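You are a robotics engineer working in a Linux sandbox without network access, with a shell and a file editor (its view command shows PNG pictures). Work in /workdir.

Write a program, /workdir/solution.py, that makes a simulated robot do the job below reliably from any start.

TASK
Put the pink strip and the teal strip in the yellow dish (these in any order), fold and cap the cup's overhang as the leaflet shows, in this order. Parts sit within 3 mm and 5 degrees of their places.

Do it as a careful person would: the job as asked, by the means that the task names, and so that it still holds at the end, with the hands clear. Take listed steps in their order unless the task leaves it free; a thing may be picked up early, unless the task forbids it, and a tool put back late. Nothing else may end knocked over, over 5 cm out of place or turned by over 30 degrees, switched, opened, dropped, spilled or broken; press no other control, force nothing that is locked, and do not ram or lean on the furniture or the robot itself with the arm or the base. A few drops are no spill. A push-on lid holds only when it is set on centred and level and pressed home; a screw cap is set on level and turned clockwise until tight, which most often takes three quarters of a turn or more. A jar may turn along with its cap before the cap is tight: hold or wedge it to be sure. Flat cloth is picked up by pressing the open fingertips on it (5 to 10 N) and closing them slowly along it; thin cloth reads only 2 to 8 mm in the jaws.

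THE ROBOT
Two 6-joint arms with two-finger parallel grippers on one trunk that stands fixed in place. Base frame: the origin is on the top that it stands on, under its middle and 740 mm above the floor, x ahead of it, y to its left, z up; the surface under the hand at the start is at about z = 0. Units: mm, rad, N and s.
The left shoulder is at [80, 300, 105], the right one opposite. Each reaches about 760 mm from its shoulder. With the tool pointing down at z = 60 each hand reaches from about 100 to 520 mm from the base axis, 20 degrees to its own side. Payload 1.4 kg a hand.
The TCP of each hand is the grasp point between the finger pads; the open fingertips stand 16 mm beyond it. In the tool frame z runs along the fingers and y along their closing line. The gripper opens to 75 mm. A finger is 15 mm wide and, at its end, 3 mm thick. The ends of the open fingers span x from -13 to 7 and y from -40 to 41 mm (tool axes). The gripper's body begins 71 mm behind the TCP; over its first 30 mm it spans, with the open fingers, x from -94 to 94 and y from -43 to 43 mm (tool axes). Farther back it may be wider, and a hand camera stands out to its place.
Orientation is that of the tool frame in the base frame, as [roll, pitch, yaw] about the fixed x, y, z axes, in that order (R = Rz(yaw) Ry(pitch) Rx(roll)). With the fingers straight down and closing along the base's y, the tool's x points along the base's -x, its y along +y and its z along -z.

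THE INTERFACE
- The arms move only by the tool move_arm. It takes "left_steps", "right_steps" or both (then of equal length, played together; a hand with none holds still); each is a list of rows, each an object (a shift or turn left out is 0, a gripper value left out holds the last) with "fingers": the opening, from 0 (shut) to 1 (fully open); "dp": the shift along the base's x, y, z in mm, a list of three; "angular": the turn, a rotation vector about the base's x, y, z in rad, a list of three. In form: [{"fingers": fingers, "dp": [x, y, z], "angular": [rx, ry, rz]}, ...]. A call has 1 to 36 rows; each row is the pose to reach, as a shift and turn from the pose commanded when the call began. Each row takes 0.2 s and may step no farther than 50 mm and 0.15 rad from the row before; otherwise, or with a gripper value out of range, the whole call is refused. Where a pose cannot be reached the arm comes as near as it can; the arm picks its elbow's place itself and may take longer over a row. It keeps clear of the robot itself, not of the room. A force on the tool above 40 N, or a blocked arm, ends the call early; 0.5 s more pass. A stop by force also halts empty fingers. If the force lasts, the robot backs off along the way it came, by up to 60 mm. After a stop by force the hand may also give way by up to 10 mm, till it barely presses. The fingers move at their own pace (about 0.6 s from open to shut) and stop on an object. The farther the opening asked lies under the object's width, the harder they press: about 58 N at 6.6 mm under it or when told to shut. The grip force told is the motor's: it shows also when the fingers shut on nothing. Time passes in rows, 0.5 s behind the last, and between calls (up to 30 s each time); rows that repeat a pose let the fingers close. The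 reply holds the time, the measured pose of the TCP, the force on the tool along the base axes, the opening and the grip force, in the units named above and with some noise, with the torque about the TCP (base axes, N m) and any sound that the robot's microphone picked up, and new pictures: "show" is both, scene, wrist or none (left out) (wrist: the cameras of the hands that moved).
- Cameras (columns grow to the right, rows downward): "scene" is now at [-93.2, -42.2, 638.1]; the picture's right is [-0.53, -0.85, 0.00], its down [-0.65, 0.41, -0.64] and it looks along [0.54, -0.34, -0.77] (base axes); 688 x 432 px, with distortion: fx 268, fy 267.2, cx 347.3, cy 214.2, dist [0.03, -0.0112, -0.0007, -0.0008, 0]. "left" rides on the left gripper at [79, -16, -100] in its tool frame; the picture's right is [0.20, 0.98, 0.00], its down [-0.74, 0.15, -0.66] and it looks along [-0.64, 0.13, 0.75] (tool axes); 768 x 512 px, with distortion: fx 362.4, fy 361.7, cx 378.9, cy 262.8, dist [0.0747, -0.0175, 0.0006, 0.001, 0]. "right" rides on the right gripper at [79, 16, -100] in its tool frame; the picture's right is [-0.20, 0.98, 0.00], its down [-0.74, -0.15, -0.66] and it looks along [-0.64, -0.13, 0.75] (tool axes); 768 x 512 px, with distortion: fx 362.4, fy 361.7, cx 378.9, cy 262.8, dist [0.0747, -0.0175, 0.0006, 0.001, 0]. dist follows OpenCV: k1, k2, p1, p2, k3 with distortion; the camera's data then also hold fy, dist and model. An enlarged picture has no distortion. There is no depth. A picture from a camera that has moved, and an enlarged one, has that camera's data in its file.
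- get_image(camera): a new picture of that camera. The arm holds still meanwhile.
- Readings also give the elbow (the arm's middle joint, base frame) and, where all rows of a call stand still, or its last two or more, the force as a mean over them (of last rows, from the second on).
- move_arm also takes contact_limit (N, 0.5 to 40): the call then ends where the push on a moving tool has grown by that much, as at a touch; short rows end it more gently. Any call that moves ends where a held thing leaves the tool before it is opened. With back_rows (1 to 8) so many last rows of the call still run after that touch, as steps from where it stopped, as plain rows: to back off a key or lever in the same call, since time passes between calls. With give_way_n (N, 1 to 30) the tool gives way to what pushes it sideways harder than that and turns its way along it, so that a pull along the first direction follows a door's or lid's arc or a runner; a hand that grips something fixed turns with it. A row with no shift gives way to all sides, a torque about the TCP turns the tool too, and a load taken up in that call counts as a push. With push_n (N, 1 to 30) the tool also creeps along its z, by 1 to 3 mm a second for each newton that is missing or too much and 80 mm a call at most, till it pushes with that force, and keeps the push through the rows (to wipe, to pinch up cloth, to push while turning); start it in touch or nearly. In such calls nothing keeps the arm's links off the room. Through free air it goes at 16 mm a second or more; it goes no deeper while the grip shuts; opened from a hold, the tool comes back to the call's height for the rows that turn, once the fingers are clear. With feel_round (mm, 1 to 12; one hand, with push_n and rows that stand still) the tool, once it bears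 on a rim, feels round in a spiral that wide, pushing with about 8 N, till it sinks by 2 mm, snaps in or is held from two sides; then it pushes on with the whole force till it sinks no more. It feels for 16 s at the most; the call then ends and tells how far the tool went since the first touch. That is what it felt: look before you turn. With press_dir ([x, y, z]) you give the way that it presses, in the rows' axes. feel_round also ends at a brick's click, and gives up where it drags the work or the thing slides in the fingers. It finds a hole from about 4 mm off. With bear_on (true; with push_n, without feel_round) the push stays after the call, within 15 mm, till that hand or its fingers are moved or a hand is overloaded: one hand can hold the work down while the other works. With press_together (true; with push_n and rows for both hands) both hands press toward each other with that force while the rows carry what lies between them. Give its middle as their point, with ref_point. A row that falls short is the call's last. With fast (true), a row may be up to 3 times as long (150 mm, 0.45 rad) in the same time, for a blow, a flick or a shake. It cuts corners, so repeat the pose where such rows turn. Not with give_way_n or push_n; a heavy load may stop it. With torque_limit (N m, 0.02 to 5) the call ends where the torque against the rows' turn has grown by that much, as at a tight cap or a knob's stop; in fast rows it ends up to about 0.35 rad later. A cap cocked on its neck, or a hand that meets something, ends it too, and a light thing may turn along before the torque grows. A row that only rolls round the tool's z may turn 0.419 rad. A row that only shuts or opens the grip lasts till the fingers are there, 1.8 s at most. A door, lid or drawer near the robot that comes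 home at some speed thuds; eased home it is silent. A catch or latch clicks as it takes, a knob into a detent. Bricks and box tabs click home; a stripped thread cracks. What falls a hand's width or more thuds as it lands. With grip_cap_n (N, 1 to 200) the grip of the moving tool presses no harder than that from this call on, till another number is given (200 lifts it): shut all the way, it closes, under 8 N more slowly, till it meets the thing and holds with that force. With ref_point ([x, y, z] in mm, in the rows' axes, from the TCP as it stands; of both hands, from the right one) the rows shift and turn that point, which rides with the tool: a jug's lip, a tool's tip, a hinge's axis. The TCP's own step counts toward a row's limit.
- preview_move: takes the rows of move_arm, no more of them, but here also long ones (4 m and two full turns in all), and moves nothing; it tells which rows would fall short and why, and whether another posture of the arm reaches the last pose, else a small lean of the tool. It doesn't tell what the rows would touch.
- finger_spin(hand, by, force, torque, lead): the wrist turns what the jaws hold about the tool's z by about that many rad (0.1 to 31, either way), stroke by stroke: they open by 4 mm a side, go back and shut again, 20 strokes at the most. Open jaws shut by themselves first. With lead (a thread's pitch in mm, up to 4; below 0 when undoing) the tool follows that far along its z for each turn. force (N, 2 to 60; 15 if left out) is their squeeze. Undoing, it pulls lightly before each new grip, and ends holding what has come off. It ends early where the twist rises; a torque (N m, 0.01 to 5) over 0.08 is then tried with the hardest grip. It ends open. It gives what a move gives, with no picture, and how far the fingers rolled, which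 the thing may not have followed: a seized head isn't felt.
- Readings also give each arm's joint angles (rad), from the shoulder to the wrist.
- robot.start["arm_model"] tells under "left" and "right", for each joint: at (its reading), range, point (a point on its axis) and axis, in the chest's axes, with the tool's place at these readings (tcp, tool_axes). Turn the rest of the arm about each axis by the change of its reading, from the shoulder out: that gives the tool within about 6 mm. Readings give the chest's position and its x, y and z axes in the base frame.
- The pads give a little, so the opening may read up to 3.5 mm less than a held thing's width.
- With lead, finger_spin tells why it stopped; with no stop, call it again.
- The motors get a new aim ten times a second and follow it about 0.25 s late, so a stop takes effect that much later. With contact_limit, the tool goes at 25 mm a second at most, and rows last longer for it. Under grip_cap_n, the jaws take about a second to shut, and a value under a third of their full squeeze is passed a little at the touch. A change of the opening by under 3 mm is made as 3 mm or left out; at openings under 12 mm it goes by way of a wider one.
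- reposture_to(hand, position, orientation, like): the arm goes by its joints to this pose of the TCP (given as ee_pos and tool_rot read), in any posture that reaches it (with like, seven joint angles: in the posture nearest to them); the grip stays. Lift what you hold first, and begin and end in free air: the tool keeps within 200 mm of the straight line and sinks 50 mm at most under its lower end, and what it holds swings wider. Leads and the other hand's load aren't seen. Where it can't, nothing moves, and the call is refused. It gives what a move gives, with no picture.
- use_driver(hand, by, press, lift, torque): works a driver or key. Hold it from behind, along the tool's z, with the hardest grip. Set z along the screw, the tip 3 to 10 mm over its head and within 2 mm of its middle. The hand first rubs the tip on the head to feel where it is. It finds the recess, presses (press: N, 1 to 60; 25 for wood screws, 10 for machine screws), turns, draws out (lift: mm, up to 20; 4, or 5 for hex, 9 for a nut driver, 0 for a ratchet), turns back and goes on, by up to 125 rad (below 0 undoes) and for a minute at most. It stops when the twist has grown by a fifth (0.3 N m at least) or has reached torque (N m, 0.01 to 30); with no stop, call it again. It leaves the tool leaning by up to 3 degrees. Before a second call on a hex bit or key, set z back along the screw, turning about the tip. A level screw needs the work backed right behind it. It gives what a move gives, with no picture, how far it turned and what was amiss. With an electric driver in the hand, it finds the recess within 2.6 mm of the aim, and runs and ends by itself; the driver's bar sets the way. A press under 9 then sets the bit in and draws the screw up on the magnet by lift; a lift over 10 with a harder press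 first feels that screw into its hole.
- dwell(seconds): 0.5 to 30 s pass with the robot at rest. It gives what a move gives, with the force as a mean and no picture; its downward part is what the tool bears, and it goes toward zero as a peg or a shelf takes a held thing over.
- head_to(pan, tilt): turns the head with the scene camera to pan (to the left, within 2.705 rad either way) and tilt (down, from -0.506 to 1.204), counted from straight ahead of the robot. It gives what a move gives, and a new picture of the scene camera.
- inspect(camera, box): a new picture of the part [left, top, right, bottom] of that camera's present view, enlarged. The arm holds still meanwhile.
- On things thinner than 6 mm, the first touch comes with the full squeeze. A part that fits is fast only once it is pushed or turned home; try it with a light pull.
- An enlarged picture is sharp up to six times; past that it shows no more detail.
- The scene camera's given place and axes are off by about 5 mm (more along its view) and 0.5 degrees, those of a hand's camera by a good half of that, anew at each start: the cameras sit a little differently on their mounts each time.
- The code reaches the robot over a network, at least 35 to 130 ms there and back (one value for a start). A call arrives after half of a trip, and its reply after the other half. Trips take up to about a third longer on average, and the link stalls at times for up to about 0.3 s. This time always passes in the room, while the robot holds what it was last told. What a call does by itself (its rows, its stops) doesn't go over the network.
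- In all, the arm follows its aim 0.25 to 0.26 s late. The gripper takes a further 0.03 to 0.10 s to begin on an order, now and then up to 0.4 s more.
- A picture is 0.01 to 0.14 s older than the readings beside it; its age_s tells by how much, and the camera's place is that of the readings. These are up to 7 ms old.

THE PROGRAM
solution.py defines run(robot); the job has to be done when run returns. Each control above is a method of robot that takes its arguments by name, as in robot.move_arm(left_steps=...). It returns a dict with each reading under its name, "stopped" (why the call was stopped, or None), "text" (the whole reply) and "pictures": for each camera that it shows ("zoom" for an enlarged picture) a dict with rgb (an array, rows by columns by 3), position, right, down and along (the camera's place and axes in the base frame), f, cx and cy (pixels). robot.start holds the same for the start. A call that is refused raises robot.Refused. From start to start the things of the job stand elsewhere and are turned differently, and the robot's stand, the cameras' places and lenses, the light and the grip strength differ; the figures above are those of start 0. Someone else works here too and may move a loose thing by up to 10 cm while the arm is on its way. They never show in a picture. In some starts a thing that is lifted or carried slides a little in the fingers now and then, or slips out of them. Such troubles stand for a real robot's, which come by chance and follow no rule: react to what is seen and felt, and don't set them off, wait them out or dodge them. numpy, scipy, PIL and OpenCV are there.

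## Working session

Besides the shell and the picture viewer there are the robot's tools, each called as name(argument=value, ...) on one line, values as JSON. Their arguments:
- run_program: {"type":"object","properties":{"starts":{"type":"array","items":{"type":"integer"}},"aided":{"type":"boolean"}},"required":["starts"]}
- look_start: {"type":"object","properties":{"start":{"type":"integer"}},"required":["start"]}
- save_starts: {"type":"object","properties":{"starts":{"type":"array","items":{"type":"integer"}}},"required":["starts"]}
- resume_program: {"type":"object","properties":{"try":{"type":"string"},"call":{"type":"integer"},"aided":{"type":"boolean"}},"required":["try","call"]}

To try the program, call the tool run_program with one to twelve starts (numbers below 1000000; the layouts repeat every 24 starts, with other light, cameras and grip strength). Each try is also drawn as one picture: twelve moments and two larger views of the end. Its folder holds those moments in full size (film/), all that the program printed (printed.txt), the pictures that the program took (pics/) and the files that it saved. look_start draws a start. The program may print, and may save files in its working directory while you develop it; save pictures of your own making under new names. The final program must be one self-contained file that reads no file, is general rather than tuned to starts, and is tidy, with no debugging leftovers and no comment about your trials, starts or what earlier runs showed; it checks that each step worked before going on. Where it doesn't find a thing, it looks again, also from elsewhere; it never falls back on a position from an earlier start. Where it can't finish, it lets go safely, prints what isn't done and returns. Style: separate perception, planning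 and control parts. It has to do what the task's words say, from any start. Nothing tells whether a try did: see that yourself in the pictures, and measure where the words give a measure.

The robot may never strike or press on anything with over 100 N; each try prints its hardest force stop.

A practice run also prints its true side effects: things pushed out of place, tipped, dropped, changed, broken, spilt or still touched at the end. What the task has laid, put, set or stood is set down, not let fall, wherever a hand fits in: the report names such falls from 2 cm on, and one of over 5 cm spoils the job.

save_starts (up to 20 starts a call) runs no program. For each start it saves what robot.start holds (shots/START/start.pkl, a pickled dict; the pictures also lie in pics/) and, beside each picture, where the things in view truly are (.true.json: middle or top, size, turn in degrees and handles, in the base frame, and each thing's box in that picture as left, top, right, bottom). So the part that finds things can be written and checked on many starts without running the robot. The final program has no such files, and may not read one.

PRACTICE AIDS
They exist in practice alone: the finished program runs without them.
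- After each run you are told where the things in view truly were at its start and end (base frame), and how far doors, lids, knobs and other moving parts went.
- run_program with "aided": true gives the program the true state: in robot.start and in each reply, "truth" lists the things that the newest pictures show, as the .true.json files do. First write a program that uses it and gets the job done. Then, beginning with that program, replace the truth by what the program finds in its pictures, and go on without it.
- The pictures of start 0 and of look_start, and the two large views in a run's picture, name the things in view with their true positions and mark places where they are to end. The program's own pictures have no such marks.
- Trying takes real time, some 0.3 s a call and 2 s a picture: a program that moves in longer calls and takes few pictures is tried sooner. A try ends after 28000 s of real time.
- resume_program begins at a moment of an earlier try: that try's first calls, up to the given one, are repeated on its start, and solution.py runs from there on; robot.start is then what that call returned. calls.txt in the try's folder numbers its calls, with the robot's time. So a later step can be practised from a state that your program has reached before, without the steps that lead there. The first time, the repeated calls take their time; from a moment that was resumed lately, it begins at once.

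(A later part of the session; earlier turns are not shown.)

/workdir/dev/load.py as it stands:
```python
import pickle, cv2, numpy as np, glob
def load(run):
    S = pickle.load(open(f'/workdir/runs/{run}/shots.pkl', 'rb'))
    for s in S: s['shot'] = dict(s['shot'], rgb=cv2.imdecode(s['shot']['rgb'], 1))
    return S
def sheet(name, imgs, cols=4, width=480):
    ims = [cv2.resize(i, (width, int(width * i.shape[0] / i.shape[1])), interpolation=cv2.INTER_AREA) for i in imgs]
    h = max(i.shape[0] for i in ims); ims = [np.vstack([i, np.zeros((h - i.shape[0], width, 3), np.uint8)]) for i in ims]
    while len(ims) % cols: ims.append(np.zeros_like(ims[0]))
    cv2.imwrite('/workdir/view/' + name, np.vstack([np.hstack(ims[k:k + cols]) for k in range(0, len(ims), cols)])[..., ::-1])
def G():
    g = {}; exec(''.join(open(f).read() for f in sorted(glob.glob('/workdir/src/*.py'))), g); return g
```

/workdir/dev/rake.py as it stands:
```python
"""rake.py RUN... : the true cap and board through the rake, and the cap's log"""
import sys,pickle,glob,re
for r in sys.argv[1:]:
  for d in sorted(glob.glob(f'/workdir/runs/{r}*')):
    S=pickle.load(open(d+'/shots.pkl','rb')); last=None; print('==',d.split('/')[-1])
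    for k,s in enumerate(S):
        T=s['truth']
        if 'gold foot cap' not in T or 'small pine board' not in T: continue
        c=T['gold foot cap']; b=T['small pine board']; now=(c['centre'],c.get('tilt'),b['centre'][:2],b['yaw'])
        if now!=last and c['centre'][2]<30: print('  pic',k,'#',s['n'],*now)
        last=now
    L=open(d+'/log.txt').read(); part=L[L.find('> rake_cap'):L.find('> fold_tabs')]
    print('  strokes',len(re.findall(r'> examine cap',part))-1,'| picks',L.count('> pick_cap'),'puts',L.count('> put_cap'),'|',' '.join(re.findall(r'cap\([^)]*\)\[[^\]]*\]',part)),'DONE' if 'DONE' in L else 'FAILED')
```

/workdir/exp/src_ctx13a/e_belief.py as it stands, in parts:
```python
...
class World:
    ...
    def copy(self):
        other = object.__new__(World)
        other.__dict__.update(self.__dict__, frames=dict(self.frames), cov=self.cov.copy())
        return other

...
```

run_program(starts=[792041,101081,202145,303209,404273,505337], aided=true)

```text
start 792041: the program ran to its end; ended at 540 s after 216 calls; force stops 0; side effects: none; picture: runs/071_start792041/film.png
truly, at the start (base frame, mm): pink strip middle [214.0, -159.0, 84.0], turned -33.0 degrees; dish top [686.0, -109.0, 12.0], turned 1.0 degrees; teal strip middle [234.0, -135.0, 82.0], turned 161.0 degrees; purple cup peg middle [478.0, -127.0, 91.0], turned -56.0 degrees; slim cup middle [217.0, -146.0, 50.0], turned -116.0 degrees; gold foot cap middle [780.0, -254.0, 13.0], turned 178.0 degrees; fifth vinyl tab middle [292.0, -193.0, 73.0], turned to -4.0 degrees (shut 90.0, open 0.0); fourth vinyl tab middle [300.0, -176.0, 73.0], turned to -4.0 degrees (shut 90.0, open 0.0); leaflet middle [464.0, 115.0, 133.0], turned -2.0 degrees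; wooden cup rest middle [222.0, -149.0, 23.0], turned -26.0 degrees; small pine board middle [687.0, -155.0, 4.0], turned 1.0 degrees; yellow dish middle [686.0, -109.0, 23.0], turned 1.0 degrees
truly, at the end (base frame, mm): pink strip middle [691.0, -122.0, 15.0], turned -33.0 degrees; dish top [686.0, -109.0, 12.0], turned 1.0 degrees; teal strip middle [663.0, -110.0, 26.0], turned 139.0 degrees; purple cup peg middle [478.0, -127.0, 91.0], turned -56.0 degrees; slim cup middle [479.0, -127.0, 113.0], turned -66.0 degrees; gold foot cap middle [479.0, -127.0, 195.0], turned -121.0 degrees; leaflet middle [464.0, 115.0, 133.0], turned -2.0 degrees; wooden cup rest middle [222.0, -149.0, 23.0], turned -26.0 degrees
truly, parts that move: fifth vinyl tab turns from 90 (shut) to 0 (open) degrees: -4 at the start, -4 to 90 on the way, 90 at the end; fourth vinyl tab turns from 90 (shut) to 0 (open) degrees: -4 at the start, -4 to 90 on the way, 90 at the end; third vinyl tab turns from 90 (shut) to 0 (open) degrees: -4 at the start, -4 to 90 on the way, 90 at the end; sixth vinyl tab turns from 90 (shut) to 0 (open) degrees: -4 at the start, -4 to 90 on the way, 90 at the end; seventh vinyl tab turns from 90 (shut) to 0 (open) degrees: -4 at the start, -4 to 90 on the way, 90 at the end; second vinyl tab turns from 90 (shut) to 0 (open) degrees: -4 at the start, -4 to 90 on the way, 90 at the end; first vinyl tab turns from 90 (shut) to 0 (open) degrees: -4 at the start, -4 to 90 on the way, 90 at the end; eighth vinyl tab turns from 90 (shut) to 0 (open) degrees: -4 at the start, -4 to 90 on the way, 90 at the end
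done

start 101081: the program ran to its end; ended at 547 s after 222 calls; force stops 0; side effects: none; picture: runs/071_start101081/film.png
truly, at the start (base frame, mm): pink strip middle [214.0, -159.0, 84.0], turned -33.0 degrees; dish top [686.0, -109.0, 12.0], turned 1.0 degrees; teal strip middle [234.0, -135.0, 82.0], turned 161.0 degrees; purple cup peg middle [478.0, -127.0, 91.0], turned -56.0 degrees; slim cup middle [217.0, -146.0, 50.0], turned -116.0 degrees; gold foot cap middle [780.0, -254.0, 13.0], turned 178.0 degrees; fifth vinyl tab middle [292.0, -193.0, 73.0], turned to -4.0 degrees (shut 90.0, open 0.0); fourth vinyl tab middle [300.0, -176.0, 73.0], turned to -4.0 degrees (shut 90.0, open 0.0); first vinyl tab middle [300.0, -176.0, 27.0], turned to -4.0 degrees (shut 90.0, open 0.0); leaflet middle [464.0, 115.0, 133.0], turned -2.0 degrees; wooden cup rest middle [222.0, -149.0, 23.0], turned -26.0 degrees; small pine board middle [687.0, -155.0, 4.0], turned 1.0 degrees; yellow dish middle [686.0, -109.0, 23.0], turned 1.0 degrees
truly, at the end (base frame, mm): pink strip middle [692.0, -110.0, 23.0], turned -24.0 degrees; dish top [686.0, -109.0, 12.0], turned 1.0 degrees; teal strip middle [680.0, -111.0, 24.0], turned 40.0 degrees; purple cup peg middle [478.0, -127.0, 91.0], turned -56.0 degrees; slim cup middle [478.0, -127.0, 113.0], turned -64.0 degrees; gold foot cap middle [478.0, -127.0, 195.0], turned -109.0 degrees; leaflet middle [464.0, 115.0, 133.0], turned -2.0 degrees; wooden cup rest middle [222.0, -149.0, 23.0], turned -26.0 degrees
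truly, parts that move: fifth vinyl tab turns from 90 (shut) to 0 (open) degrees: -4 at the start, -4 to 90 on the way, 90 at the end; fourth vinyl tab turns from 90 (shut) to 0 (open) degrees: -4 at the start, -4 to 90 on the way, 90 at the end; first vinyl tab turns from 90 (shut) to 0 (open) degrees: -4 at the start, -4 to 90 on the way, 90 at the end; third vinyl tab turns from 90 (shut) to 0 (open) degrees: -4 at the start, -6.6 to 90 on the way, 90 at the end; sixth vinyl tab turns from 90 (shut) to 0 (open) degrees: -4 at the start, -7.1 to 90 on the way, 90 at the end; seventh vinyl tab turns from 90 (shut) to 0 (open) degrees: -4 at the start, -4 to 90 on the way, 90 at the end; eighth vinyl tab turns from 90 (shut) to 0 (open) degrees: -4 at the start, -4 to 90 on the way, 90 at the end; second vinyl tab turns from 90 (shut) to 0 (open) degrees: -4 at the start, -4 to 90 on the way, 90 at the end
done

start 202145: the program ran to its end; ended at 477 s after 199 calls; force stops 0; side effects: none; picture: runs/071_start202145/film.png
truly, at the start (base frame, mm): pink strip middle [214.0, -159.0, 84.0], turned -33.0 degrees; dish top [686.0, -109.0, 12.0], turned 1.0 degrees; teal strip middle [234.0, -135.0, 82.0], turned 161.0 degrees; purple cup peg middle [478.0, -127.0, 91.0], turned -56.0 degrees; slim cup middle [217.0, -146.0, 50.0], turned -116.0 degrees; gold foot cap middle [780.0, -254.0, 13.0], turned 178.0 degrees; fourth vinyl tab middle [300.0, -176.0, 73.0], turned to -4.0 degrees (shut 90.0, open 0.0); first vinyl tab middle [300.0, -176.0, 27.0], turned to -4.0 degrees (shut 90.0, open 0.0); leaflet middle [464.0, 115.0, 133.0], turned -2.0 degrees; wooden cup rest middle [222.0, -149.0, 23.0], turned -26.0 degrees; small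 pine board middle [687.0, -155.0, 4.0], turned 1.0 degrees; yellow dish middle [686.0, -109.0, 23.0], turned 1.0 degrees
truly, at the end (base frame, mm): pink strip middle [692.0, -92.0, 15.0], turned -4.0 degrees; dish top [686.0, -109.0, 12.0], turned 1.0 degrees; teal strip middle [682.0, -114.0, 25.0], turned 40.0 degrees; purple cup peg middle [478.0, -127.0, 91.0], turned -56.0 degrees; slim cup middle [479.0, -127.0, 113.0], turned -66.0 degrees; gold foot cap middle [479.0, -127.0, 195.0], turned -113.0 degrees; leaflet middle [464.0, 115.0, 133.0], turned -2.0 degrees; wooden cup rest middle [222.0, -149.0, 23.0], turned -26.0 degrees
truly, parts that move: fourth vinyl tab turns from 90 (shut) to 0 (open) degrees: -4 at the start, -4 to 90 on the way, 90 at the end; first vinyl tab turns from 90 (shut) to 0 (open) degrees: -4 at the start, -4 to 90 on the way, 90 at the end; fifth vinyl tab turns from 90 (shut) to 0 (open) degrees: -4 at the start, -4 to 90 on the way, 90 at the end; third vinyl tab turns from 90 (shut) to 0 (open) degrees: -4 at the start, -4 to 90 on the way, 90 at the end; sixth vinyl tab turns from 90 (shut) to 0 (open) degrees: -4 at the start, -4 to 90 on the way, 90 at the end; seventh vinyl tab turns from 90 (shut) to 0 (open) degrees: -4 at the start, -4 to 90 on the way, 90 at the end; second vinyl tab turns from 90 (shut) to 0 (open) degrees: -4 at the start, -4 to 90 on the way, 90 at the end; eighth vinyl tab turns from 90 (shut) to 0 (open) degrees: -4 at the start, -4 to 90 on the way, 90 at the end
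done

start 303209: the program ran to its end; ended at 523 s after 218 calls; force stops 0; side effects: none; picture: runs/071_start303209/film.png
truly, at the start (base frame, mm): pink strip middle [214.0, -159.0, 84.0], turned -33.0 degrees; dish top [686.0, -109.0, 12.0], turned 1.0 degrees; teal strip middle [234.0, -135.0, 82.0], turned 161.0 degrees; purple cup peg middle [478.0, -127.0, 91.0], turned -56.0 degrees; slim cup middle [217.0, -146.0, 50.0], turned -116.0 degrees; gold foot cap middle [780.0, -254.0, 13.0], turned 178.0 degrees; fifth vinyl tab middle [292.0, -193.0, 73.0], turned to -4.0 degrees (shut 90.0, open 0.0); fourth vinyl tab middle [300.0, -176.0, 73.0], turned to -4.0 degrees (shut 90.0, open 0.0); first vinyl tab middle [300.0, -176.0, 27.0], turned to -4.0 degrees (shut 90.0, open 0.0); leaflet middle [464.0, 115.0, 133.0], turned -2.0 degrees; wooden cup rest middle [222.0, -149.0, 23.0], turned -26.0 degrees; small pine board middle [687.0, -155.0, 4.0], turned 1.0 degrees; yellow dish middle [686.0, -109.0, 23.0], turned 1.0 degrees
truly, at the end (base frame, mm): pink strip middle [689.0, -126.0, 15.0], turned -29.0 degrees; dish top [686.0, -109.0, 12.0], turned 1.0 degrees; teal strip middle [677.0, -113.0, 27.0], turned 42.0 degrees; purple cup peg middle [478.0, -127.0, 91.0], turned -56.0 degrees; slim cup middle [478.0, -127.0, 113.0], turned -65.0 degrees; gold foot cap middle [478.0, -127.0, 195.0], turned -121.0 degrees; leaflet middle [464.0, 115.0, 133.0], turned -2.0 degrees; wooden cup rest middle [222.0, -149.0, 23.0], turned -26.0 degrees
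truly, parts that move: fifth vinyl tab turns from 90 (shut) to 0 (open) degrees: -4 at the start, -4 to 90 on the way, 90 at the end; fourth vinyl tab turns from 90 (shut) to 0 (open) degrees: -4 at the start, -4 to 90 on the way, 90 at the end; first vinyl tab turns from 90 (shut) to 0 (open) degrees: -4 at the start, -4 to 90 on the way, 90 at the end; third vinyl tab turns from 90 (shut) to 0 (open) degrees: -4 at the start, -4.3 to 90 on the way, 90 at the end; sixth vinyl tab turns from 90 (shut) to 0 (open) degrees: -4 at the start, -4.8 to 90 on the way, 89.6 at the end; seventh vinyl tab turns from 90 (shut) to 0 (open) degrees: -4 at the start, -4 to 90 on the way, 90 at the end; second vinyl tab turns from 90 (shut) to 0 (open) degrees: -4 at the start, -4 to 90 on the way, 90 at the end; eighth vinyl tab turns from 90 (shut) to 0 (open) degrees: -4 at the start, -4 to 90 on the way, 90 at the end
done

start 404273: the program ran to its end; ended at 484 s after 197 calls; force stops 0; side effects: none; picture: runs/071_start404273/film.png
truly, at the start (base frame, mm): pink strip middle [214.0, -159.0, 84.0], turned -33.0 degrees; dish top [686.0, -109.0, 12.0], turned 1.0 degrees; teal strip middle [234.0, -135.0, 82.0], turned 161.0 degrees; purple cup peg middle [478.0, -127.0, 91.0], turned -56.0 degrees; slim cup middle [217.0, -146.0, 50.0], turned -116.0 degrees; gold foot cap middle [780.0, -254.0, 13.0], turned 178.0 degrees; fifth vinyl tab middle [292.0, -193.0, 73.0], turned to -4.0 degrees (shut 90.0, open 0.0); fourth vinyl tab middle [300.0, -176.0, 73.0], turned to -4.0 degrees (shut 90.0, open 0.0); leaflet middle [464.0, 115.0, 133.0], turned -2.0 degrees; wooden cup rest middle [222.0, -149.0, 23.0], turned -26.0 degrees; small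 pine board middle [687.0, -155.0, 4.0], turned 1.0 degrees; yellow dish middle [686.0, -109.0, 23.0], turned 1.0 degrees
truly, at the end (base frame, mm): pink strip middle [689.0, -86.0, 15.0], turned 3.0 degrees; dish top [686.0, -109.0, 12.0], turned 1.0 degrees; teal strip middle [681.0, -114.0, 26.0], turned 39.0 degrees; purple cup peg middle [482.0, -224.0, 91.0], turned -55.0 degrees; slim cup middle [482.0, -224.0, 113.0], turned -79.0 degrees; gold foot cap middle [482.0, -224.0, 195.0], turned -121.0 degrees; leaflet middle [464.0, 115.0, 133.0], turned -2.0 degrees; wooden cup rest middle [222.0, -149.0, 23.0], turned -26.0 degrees
truly, parts that move: fifth vinyl tab turns from 90 (shut) to 0 (open) degrees: -4 at the start, -4 to 90 on the way, 89.5 at the end; fourth vinyl tab turns from 90 (shut) to 0 (open) degrees: -4 at the start, -4 to 90 on the way, 89.7 at the end; third vinyl tab turns from 90 (shut) to 0 (open) degrees: -4 at the start, -5.5 to 90 on the way, 90 at the end; sixth vinyl tab turns from 90 (shut) to 0 (open) degrees: -4 at the start, -5.5 to 90 on the way, 90 at the end; seventh vinyl tab turns from 90 (shut) to 0 (open) degrees: -4 at the start, -4 to 90 on the way, 90 at the end; second vinyl tab turns from 90 (shut) to 0 (open) degrees: -4 at the start, -4 to 90 on the way, 90 at the end; first vinyl tab turns from 90 (shut) to 0 (open) degrees: -4 at the start, -4 to 90 on the way, 90 at the end; eighth vinyl tab turns from 90 (shut) to 0 (open) degrees: -4 at the start, -4 to 90 on the way, 90 at the end
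done

start 505337: the program ran to its end; ended at 501 s after 205 calls; force stops 0; side effects: none; picture: runs/071_start505337/film.png
truly, at the start (base frame, mm): pink strip middle [214.0, -159.0, 84.0], turned -33.0 degrees; dish top [686.0, -109.0, 12.0], turned 1.0 degrees; teal strip middle [234.0, -135.0, 82.0], turned 161.0 degrees; purple cup peg middle [478.0, -127.0, 91.0], turned -56.0 degrees; slim cup middle [217.0, -146.0, 50.0], turned -116.0 degrees; gold foot cap middle [780.0, -254.0, 13.0], turned 178.0 degrees; fifth vinyl tab middle [292.0, -193.0, 73.0], turned to -4.0 degrees (shut 90.0, open 0.0); fourth vinyl tab middle [300.0, -176.0, 73.0], turned to -4.0 degrees (shut 90.0, open 0.0); leaflet middle [464.0, 115.0, 133.0], turned -2.0 degrees; wooden cup rest middle [222.0, -149.0, 23.0], turned -26.0 degrees; small pine board middle [687.0, -155.0, 4.0], turned 1.0 degrees; yellow dish middle [686.0, -109.0, 23.0], turned 1.0 degrees
truly, at the end (base frame, mm): dish top [686.0, -109.0, 12.0], turned 1.0 degrees; teal strip middle [662.0, -107.0, 25.0], turned 137.0 degrees; purple cup peg middle [478.0, -127.0, 91.0], turned -56.0 degrees; slim cup middle [478.0, -127.0, 113.0], turned -62.0 degrees; gold foot cap middle [478.0, -127.0, 195.0], turned -108.0 degrees; leaflet middle [464.0, 115.0, 133.0], turned -2.0 degrees; wooden cup rest middle [222.0, -149.0, 23.0], turned -26.0 degrees
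truly, parts that move: fifth vinyl tab turns from 90 (shut) to 0 (open) degrees: -4 at the start, -4 to 90 on the way, 90 at the end; fourth vinyl tab turns from 90 (shut) to 0 (open) degrees: -4 at the start, -4 to 90 on the way, 90 at the end; third vinyl tab turns from 90 (shut) to 0 (open) degrees: -4 at the start, -7.7 to 90 on the way, 90 at the end; sixth vinyl tab turns from 90 (shut) to 0 (open) degrees: -4 at the start, -8.6 to 90 on the way, 90 at the end; seventh vinyl tab turns from 90 (shut) to 0 (open) degrees: -4 at the start, -10 to 90 on the way, 90 at the end; second vinyl tab turns from 90 (shut) to 0 (open) degrees: -4 at the start, -6 to 90 on the way, 90 at the end; first vinyl tab turns from 90 (shut) to 0 (open) degrees: -4 at the start, -4 to 90 on the way, 90 at the end; eighth vinyl tab turns from 90 (shut) to 0 (open) degrees: -4 at the start, -4 to 90 on the way, 90 at the end
done
```

```bash
cd /workdir && python dev/rake.py 071; for d in runs/071*; do echo $d $(grep -c "> pick_strip" $d/log.txt) $(grep -c "> put_strip" $d/log.txt) $(grep "<" $d/log.txt | tr -s ' ' | tr '\n' ';' | cut -c1-300); done
```

```text
== 071_start101081
  pic 0 # 0 [780.0, -254.0, 13.0] 14 [687.0, -155.0] 1.0
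  pic 56 # 140 [770.0, -283.0, 12.0] 11 [687.0, -155.0] 1.0
  pic 57 # 147 [718.0, -303.0, 10.0] 8 [687.0, -155.0] 1.0
  pic 58 # 155 [693.0, -323.0, 6.0] 0 [687.0, -155.0] 1.0
  strokes 3 | picks 1 puts 1 | cap(4.9,0.6)[-6. 10. -3.] cap(11.4,10.5)[-10.   6.   1.] cap(19.6,10.2)[-5.  9.  5.] cap(13.3,10.7)[-2.  5.  6.] DONE
== 071_start202145
  pic 0 # 0 [780.0, -254.0, 13.0] 14 [687.0, -155.0] 1.0
  pic 47 # 121 [769.0, -284.0, 12.0] 11 [687.0, -155.0] 1.0
  pic 48 # 127 [717.0, -302.0, 10.0] 8 [687.0, -155.0] 1.0
  pic 49 # 133 [690.0, -320.0, 6.0] 0 [687.0, -155.0] 1.0
  strokes 3 | picks 1 puts 1 | cap(4.9,1.0)[-5.  8. -4.] cap(9.9,10.2)[-10.   7.   1.] cap(19.3,8.4)[-4.  6.  3.] cap(5.1,1.8)[-11.   1.   9.] DONE
== 071_start303209
  pic 0 # 0 [780.0, -254.0, 13.0] 14 [687.0, -155.0] 1.0
  pic 57 # 140 [768.0, -288.0, 11.0] 11 [687.0, -155.0] 1.0
  pic 58 # 146 [715.0, -308.0, 6.0] 0 [687.0, -155.0] 1.0
  pic 59 # 152 [683.0, -322.0, 6.0] 0 [687.0, -155.0] 1.0
  strokes 3 | picks 1 puts 1 | cap(5.3,0.6)[-6. 10. -4.] cap(12.6,10.3)[-11.   7.   2.] cap(20.5,20.6)[-8.  5.  7.] cap(5.9,8.9)[-5.  2.  7.] DONE
== 071_start404273
  pic 0 # 0 [780.0, -254.0, 13.0] 14 [687.0, -155.0] 1.0
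  pic 46 # 118 [770.0, -283.0, 12.0] 11 [687.0, -155.0] 1.0
  pic 47 # 123 [718.0, -302.0, 10.0] 8 [687.0, -155.0] 1.0
  pic 48 # 129 [690.0, -324.0, 6.0] 0 [687.0, -155.0] 1.0
  strokes 3 | picks 1 puts 1 | cap(7.9,0.9)[-7. 11. -4.] cap(3.6,0.7)[-7. 11. -4.] cap(11.2,10.3)[-12.   7.   1.] cap(21.1,14.6)[-11.   6.   5.] cap(12.2,11.7)[-4.  6.  6.] DONE
== 071_start505337
  pic 0 # 0 [780.0, -254.0, 13.0] 14 [687.0, -155.0] 1.0
  pic 46 # 120 [770.0, -282.0, 12.0] 11 [687.0, -155.0] 1.0
  pic 47 # 126 [718.0, -301.0, 10.0] 8 [687.0, -155.0] 1.0
  pic 48 # 134 [693.0, -318.0, 6.0] 0 [687.0, -155.0] 1.0
  pic 49 # 139 [661.0, -327.0, 6.0] 0 [687.0, -155.0] 1.0
  strokes 4 | picks 1 puts 1 | cap(5.1,0.7)[-6.  9. -4.] cap(10.1,10.4)[-11.   6.   1.] cap(19.2,8.6)[-4.  6.  3.] cap(8.5,23.5)[-12.   5.   9.] cap(9.9,11.5)[-3.  6.  6.] DONE
== 071_start792041
  pic 0 # 0 [780.0, -254.0, 13.0] 14 [687.0, -155.0] 1.0
  pic 57 # 138 [769.0, -284.0, 12.0] 11 [687.0, -155.0] 1.0
  pic 58 # 143 [719.0, -302.0, 10.0] 8 [687.0, -155.0] 1.0
  pic 59 # 148 [690.0, -320.0, 6.0] 0 [687.0, -155.0] 1.0
  strokes 3 | picks 1 puts 1 | cap(5.2,0.6)[-7. 10. -3.] cap(11.7,10.2)[-11.   6.   1.] cap(20.1,12.8)[-9.  5.  5.] cap(9.6,6.0)[-14.  -0.  10.] DONE
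runs/071_start101081 2 2
runs/071_start202145 2 2
runs/071_start303209 2 2
runs/071_start404273 2 2
runs/071_start505337 2 2
runs/071_start792041 2 2
```

```bash
cd /workdir && for d in runs/071*; do echo $d; awk '/CHECKPOINT pick_cap/{f=1} f' $d/log.txt | grep -o "cap([^)]*)\[[^]]*\]\|w 5[0-9.]*/\|heard.*" | uniq | tr '\n' ' ' | tr -s ' '; echo; done; awk '/pick_cup/{exit} 1' runs/071_start792041/log.txt | grep -v "^      #\|> go\|CHECKP" | cut -c1-130
```

```text
runs/071_start101081
cap(3.2,0.4)[-4. 10. -1.] cap(5.1,1.2)[-5. 9. -2.] cap(3.1,0.5)[-5. 9. -2.] cap(2.1,0.5)[-5. 8. -2.] cap(2.3,0.5)[-5. 8. -2.] w 58.8/ cap(0.2,0.3)[-6. 7. -2.] w 58.8/ cap(0.1,0.0)[-7. 6. -0.] w 58.8/ cap(0.1,0.0)[-7. 6. -0.] w 58.8/ cap(0.1,0.0)[-8. 6. 0.] w 58.8/ cap(1.2,0.2)[-7. 6. -1.] heard: snap cap(1.2,0.4)[-6. 6. -1.] 
runs/071_start202145
cap(9.9,6.9)[-1. 3. 2.] cap(10.3,6.0)[-2. 3. 1.] cap(4.4,1.0)[-3. 3. 1.] cap(5.0,0.5)[-3. 4. 1.] cap(3.3,0.4)[-3. 5. 1.] w 58.8/ cap(0.4,0.2)[-5. 5. 0.] w 58.8/ cap(0.0,0.1)[-9. 5. 1.] w 58.8/ cap(0.0,0.0)[-9. 5. 1.] w 58.8/ cap(0.0,0.0)[-9. 5. 1.] w 58.8/ cap(1.5,0.2)[-8. 4. -0.] heard: snap cap(2.4,0.5)[-7. 5. -0.] 
runs/071_start303209
cap(3.0,0.1)[-8. 8. -0.] cap(4.5,0.4)[-8. 8. -0.] cap(1.4,0.2)[-8. 8. -0.] cap(1.9,0.2)[-8. 8. -0.] cap(1.9,0.1)[-8. 8. -1.] w 58.3/ cap(0.3,0.3)[-8. 8. -0.] w 58.3/ cap(0.0,0.1)[-7. 6. -0.] w 58.3/ cap(0.0,0.1)[-7. 6. -0.] w 58.3/ cap(0.0,0.0)[-7. 5. 0.] w 58.3/ cap(2.3,0.2)[-7. 6. -1.] heard: snap cap(1.2,0.5)[-6. 6. -1.] 
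runs/071_start404273
cap(3.2,0.5)[-7. 12. -1.] cap(4.0,2.6)[-7. 12. -2.] cap(3.7,0.9)[-7. 12. -2.] cap(1.4,0.6)[-7. 12. -2.] cap(1.3,0.7)[-7. 11. -2.] w 58.8/ cap(0.3,0.3)[-7. 10. -2.] w 58.8/ cap(0.1,0.0)[-9. 7. 0.] w 58.8/ cap(0.0,0.0)[-8. 8. 0.] w 58.8/ cap(0.0,0.0)[-9. 8. 0.] w 58.8/ cap(1.9,0.4)[-8. 8. -1.] heard: snap cap(2.7,0.2)[-7. 8. -0.] 
runs/071_start505337
cap(4.8,0.1)[-9. 7. -0.] cap(2.7,0.2)[-8. 7. -0.] cap(0.8,0.1)[-8. 7. -0.] cap(1.9,0.2)[-8. 7. -1.] cap(1.4,0.1)[-8. 7. -1.] w 58.7/ cap(1.8,0.4)[-8. 7. -1.] w 58.7/ cap(0.1,0.0)[-8. 6. 1.] w 58.7/ cap(0.0,0.0)[-8. 6. 1.] w 58.7/ cap(0.0,0.0)[-8. 6. -0.] w 58.7/ cap(1.8,0.5)[-8. 6. -1.] heard: snap cap(2.5,0.4)[-6. 7. -0.] 
runs/071_start792041
cap(4.7,0.3)[-10. 9. 1.] cap(6.0,0.6)[-9. 9. 1.] cap(1.1,0.1)[-9. 8. 1.] cap(2.4,0.2)[-9. 8. 1.] cap(1.9,0.1)[-9. 8. 0.] w 58.6/ cap(0.3,0.2)[-9. 9. -1.] w 58.0/ cap(0.1,0.2)[-8. 6. -0.] w 58.0/ cap(0.1,0.1)[-8. 6. -0.] w 58.0/ cap(0.0,0.0)[-8. 5. -0.] w 58.0/ cap(1.7,0.4)[-8. 5. -1.] heard: snap cap(1.8,0.4)[-7. 6. -0.] 
> survey
    pic 0 #0 
    pic 1 #4 dish(new)[-5. -1.] 
    pic 2 #7 dish(6.7,0.8)[-6.  3.] peg(new)[-6.  4.] 
    pic 3 #9 dish(5.3,1.1) peg(3.9,1.2)[-4.  4.] 
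    pic 4 #11 dish(7.8,0.6)[-7.  7.] peg(5.3,0.7)[-5.  6.] cap(new)[-9.  8.  2.] 
 > search rest
    pic 5 #13 dish(2.2,0.3)[-6.  7.] peg(1.5,0.2)[-5.  6.] cap(2.7,0.7)[-8.  8.  0.] 
    pic 6 #15 dish(3.0,0.3)[-6.  7.] cap(3.9,0.4)[-7.  7. -0.] 
    pic 7 #17 dish(3.6,1.1) peg(4.3,1.0)[-4.  5.] cap(1.9,1.0)[-5.  5. -2.] 
    pic 8 #19 dish(6.2,0.5)[-6.  6.] cap(6.1,0.4)[-5.  6. -2.] 
    pic 9 #21 dish(2.6,0.2)[-6.  7.] peg(2.1,0.2)[-5.  6.] cap(2.7,0.2)[-6.  7. -2.] 
    pic 10 #23 dish(2.4,0.2)[-6.  7.] cap(2.5,0.2)[-6.  7. -2.] 
    pic 11 #25 dish(5.2,0.3)[-9.  8.] peg(4.8,0.3)[-7.  6.] cap(5.6,0.4)[-7.  8. -2.] 
    pic 12 #27 
    pic 13 #29 dish(3.2,0.4)[-9.  8.] peg(2.0,0.4)[-7.  6.] cap(3.8,0.4)[-7.  9. -2.] 
    pic 14 #31 dish(3.6,0.4)[-9.  8.] cap(4.2,0.3)[-7.  9. -2.] 
    pic 15 #33 cap(2.1,0.2)[-7.  9. -2.] 
    pic 16 #35 dish(2.1,0.2)[-8.  8.] cap(2.2,0.2)[-7.  8. -2.] 
    pic 17 #37 dish(0.7,0.1)[-8.  8.] cap(0.8,0.1)[-7.  9. -2.] 
    pic 18 #39 dish(3.5,0.3)[-9.  8.] peg(3.2,0.3)[-7.  6.] 
    pic 19 #41 dish(3.6,0.3)[-9.  8.] peg(3.2,0.3)[-7.  6.] cap(3.3,0.2)[-8.  9. -2.] 
    pic 20 #43 cap(1.4,0.2)[-8.  9. -2.] 
    pic 21 #45 dish(1.5,0.3)[-10.   9.] peg(1.8,0.3)[-8.  6.] cap(0.9,0.3)[-8.  9. -2.] 
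    pic 22 #47 peg(1.9,0.3)[-8.  6.] 
    pic 23 #49 dish(2.6,0.2)[-10.   9.] peg(2.4,0.2)[-8.  6.] cap(2.7,0.2)[-8. 10. -2.] 
    pic 24 #51 peg(4.7,0.6)[-8.  6.] rest(new)[-9.  3.] pink(new) teal(new) 
> move pink
 > pick_strip pink
  > check_peg
   > search peg
    pic 25 #54 dish(4.9,0.9) peg(3.2,0.8)[-8.  6.] rest(3.2,0.8)[-8.  3.] pink(3.4,0.8) teal(2.6,0.8) 
  > examine rest 270
    pic 26 #56 dish(3.2,0.5) peg(2.5,0.4)[-8.  6.] cap(3.5,0.4)[-7.  9. -2.] rest(2.2,0.4)[-8.  3.] pink(1.7,1.0) teal(1.9,0.9) 
  > take pink 22.0 200
   > reach pink 22.0
    pic 27 #58 dish(7.6,1.1) peg(7.3,1.1)[-8.  6.] cap(7.2,1.0)[-7.  9. -3.] rest(6.8,1.1)[-8.  4.] cup(5.7,1.2)[-7.  2.  0.] pink
    pic 28 #60 dish(0.7,0.2) peg(0.5,0.2)[-8.  6.] cap(0.8,0.2)[-7.  9. -3.] rest(0.7,0.2)[-8.  4.] cup(0.6,0.3)[-7.  2.  0.] pink
    pic 29 #62 dish(0.9,0.4) peg(0.7,0.4)[-8.  6.] cap(1.1,0.4)[-7.  9. -3.] rest(1.5,0.4)[-8.  4.] cup(1.2,0.4)[-7.  2.  0.] pink
    pic 30 #65 dish(1.1,0.4) peg(1.5,0.4)[-8.  6.] rest(2.1,0.4)[-8.  4.] cup(1.8,0.4)[-7.  2.  0.] pink(1.8,0.5) teal(1.5,0.4) 
    pic 31 #68 dish(2.7,0.4) peg(2.5,0.4)[-8.  6.] cap(2.9,0.4)[-7.  9. -3.] rest(2.3,0.4)[-8.  4.] cup(1.9,0.3)[-7.  3.  0.] pink
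 > put_strip pink
  > check_peg
   > search peg
    pic 32 #71 dish(10.0,0.8) peg(7.7,0.8)[-8.  6.] rest(4.8,0.8)[-8.  4.] cup(4.3,0.8)[-7.  3.  0.] pink(0.1,0.3) teal(4.9,0.7) 
  > examine dish 330
    pic 33 #73 dish(2.2,0.3)[-9.  8.] peg(2.1,0.3)[-8.  6.] pink(0.1,0.1) 
    pic 34 #75 dish(5.5,0.6)[-10.   9.] pink(0.1,0.1) 
  > shows_in_dish pink
    pic 35 #81 dish(3.7,0.2)[-10.   9.] peg(3.5,0.2)[-8.  6.] cap(4.0,0.3)[-8. 10. -3.] 
> move teal
 > pick_strip teal
  > check_peg
   > search peg
    pic 36 #84 dish(3.6,0.6) peg(3.2,0.6)[-8.  6.] rest(3.3,0.6)[-9.  3.] cup(3.1,0.6)[-7.  3.  0.] teal(2.7,0.6) 
  > examine rest 270
    pic 37 #86 dish(3.3,0.4) peg(2.8,0.4)[-8.  6.] rest(2.2,0.4)[-9.  4.] cup(2.0,0.4)[-7.  3.  0.] teal(1.9,0.5) 
  > take teal 22.0 200
   > reach teal 22.0
    pic 38 #88 dish(1.9,0.1)[-10.   9.] peg(1.6,0.1)[-8.  6.] cap(2.2,0.1)[-7. 10. -3.] cup(1.2,0.2)[-7.  3.  0.] teal(1.2,0.1) 
    pic 39 #90 dish(1.6,0.1)[-10.   9.] peg(1.1,0.1)[-8.  6.] cap(1.7,0.1)[-7. 10. -3.] cup(0.7,0.1)[-7.  3.  0.] teal(0.8,0.1) 
    pic 40 #92 dish(3.1,0.2)[-10.   9.] peg(2.4,0.2)[-8.  6.] cup(1.6,0.2)[-7.  3.  0.] teal(1.7,0.2) 
    pic 41 #94 dish(1.8,0.2)[-10.   9.] peg(1.4,0.2)[-8.  6.] cup(0.8,0.2)[-7.  3.  0.] teal(0.9,0.3) 
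    pic 42 #97 dish(1.2,0.2)[-10.   9.] peg(0.9,0.2)[-8.  6.] cup(1.1,0.2)[-7.  2.  0.] teal(0.0,0.2) 
 > put_strip teal
  > check_peg
   > search peg
    pic 43 #100 dish(3.4,0.6) peg(3.1,0.6)[-8.  6.] cap(2.1,0.6)[-7. 10. -3.] rest(3.3,0.6)[-8.  4.] cup(3.0,0.6)[-7.  2.  0.] tea
  > examine dish 330
    pic 44 #102 dish(5.4,0.4)[-10.   9.] peg(4.2,0.4)[-8.  6.] teal(0.0,0.1) 
    pic 45 #104 cap(3.9,0.4)[-7. 10. -3.] teal(0.0,0.0) 
  > shows_in_dish teal
    pic 46 #110 dish(3.2,0.1)[-10.   9.] peg(3.4,0.2)[-8.  6.] cap(3.2,0.2)[-7. 10. -3.] 
> move cup
```

```bash
cd /workdir && export PYTHONPATH=$PYTHONPATH:dev && for d in runs/071*; do echo $d $(grep "rest(new)" $d/log.txt | head -1 | cut -c1-12); done; python - <<'E'
from load import *
S=load('071_start792041')
ims=[]
for k in (1,2,3,4,7,9,12,13,18,22,23,24):
    im=S[k]['shot']['rgb'].copy(); cv2.putText(im,str(k),(8,50),0,2,(255,0,0),4); ims.append(im)
sheet('s.png',ims,4,400)
E
```

```text
runs/071_start101081 pic 23 #
runs/071_start202145 pic 13 #
runs/071_start303209 pic 24 #
runs/071_start404273 pic 13 #
runs/071_start505337 pic 13 #
runs/071_start792041 pic 24 #
```

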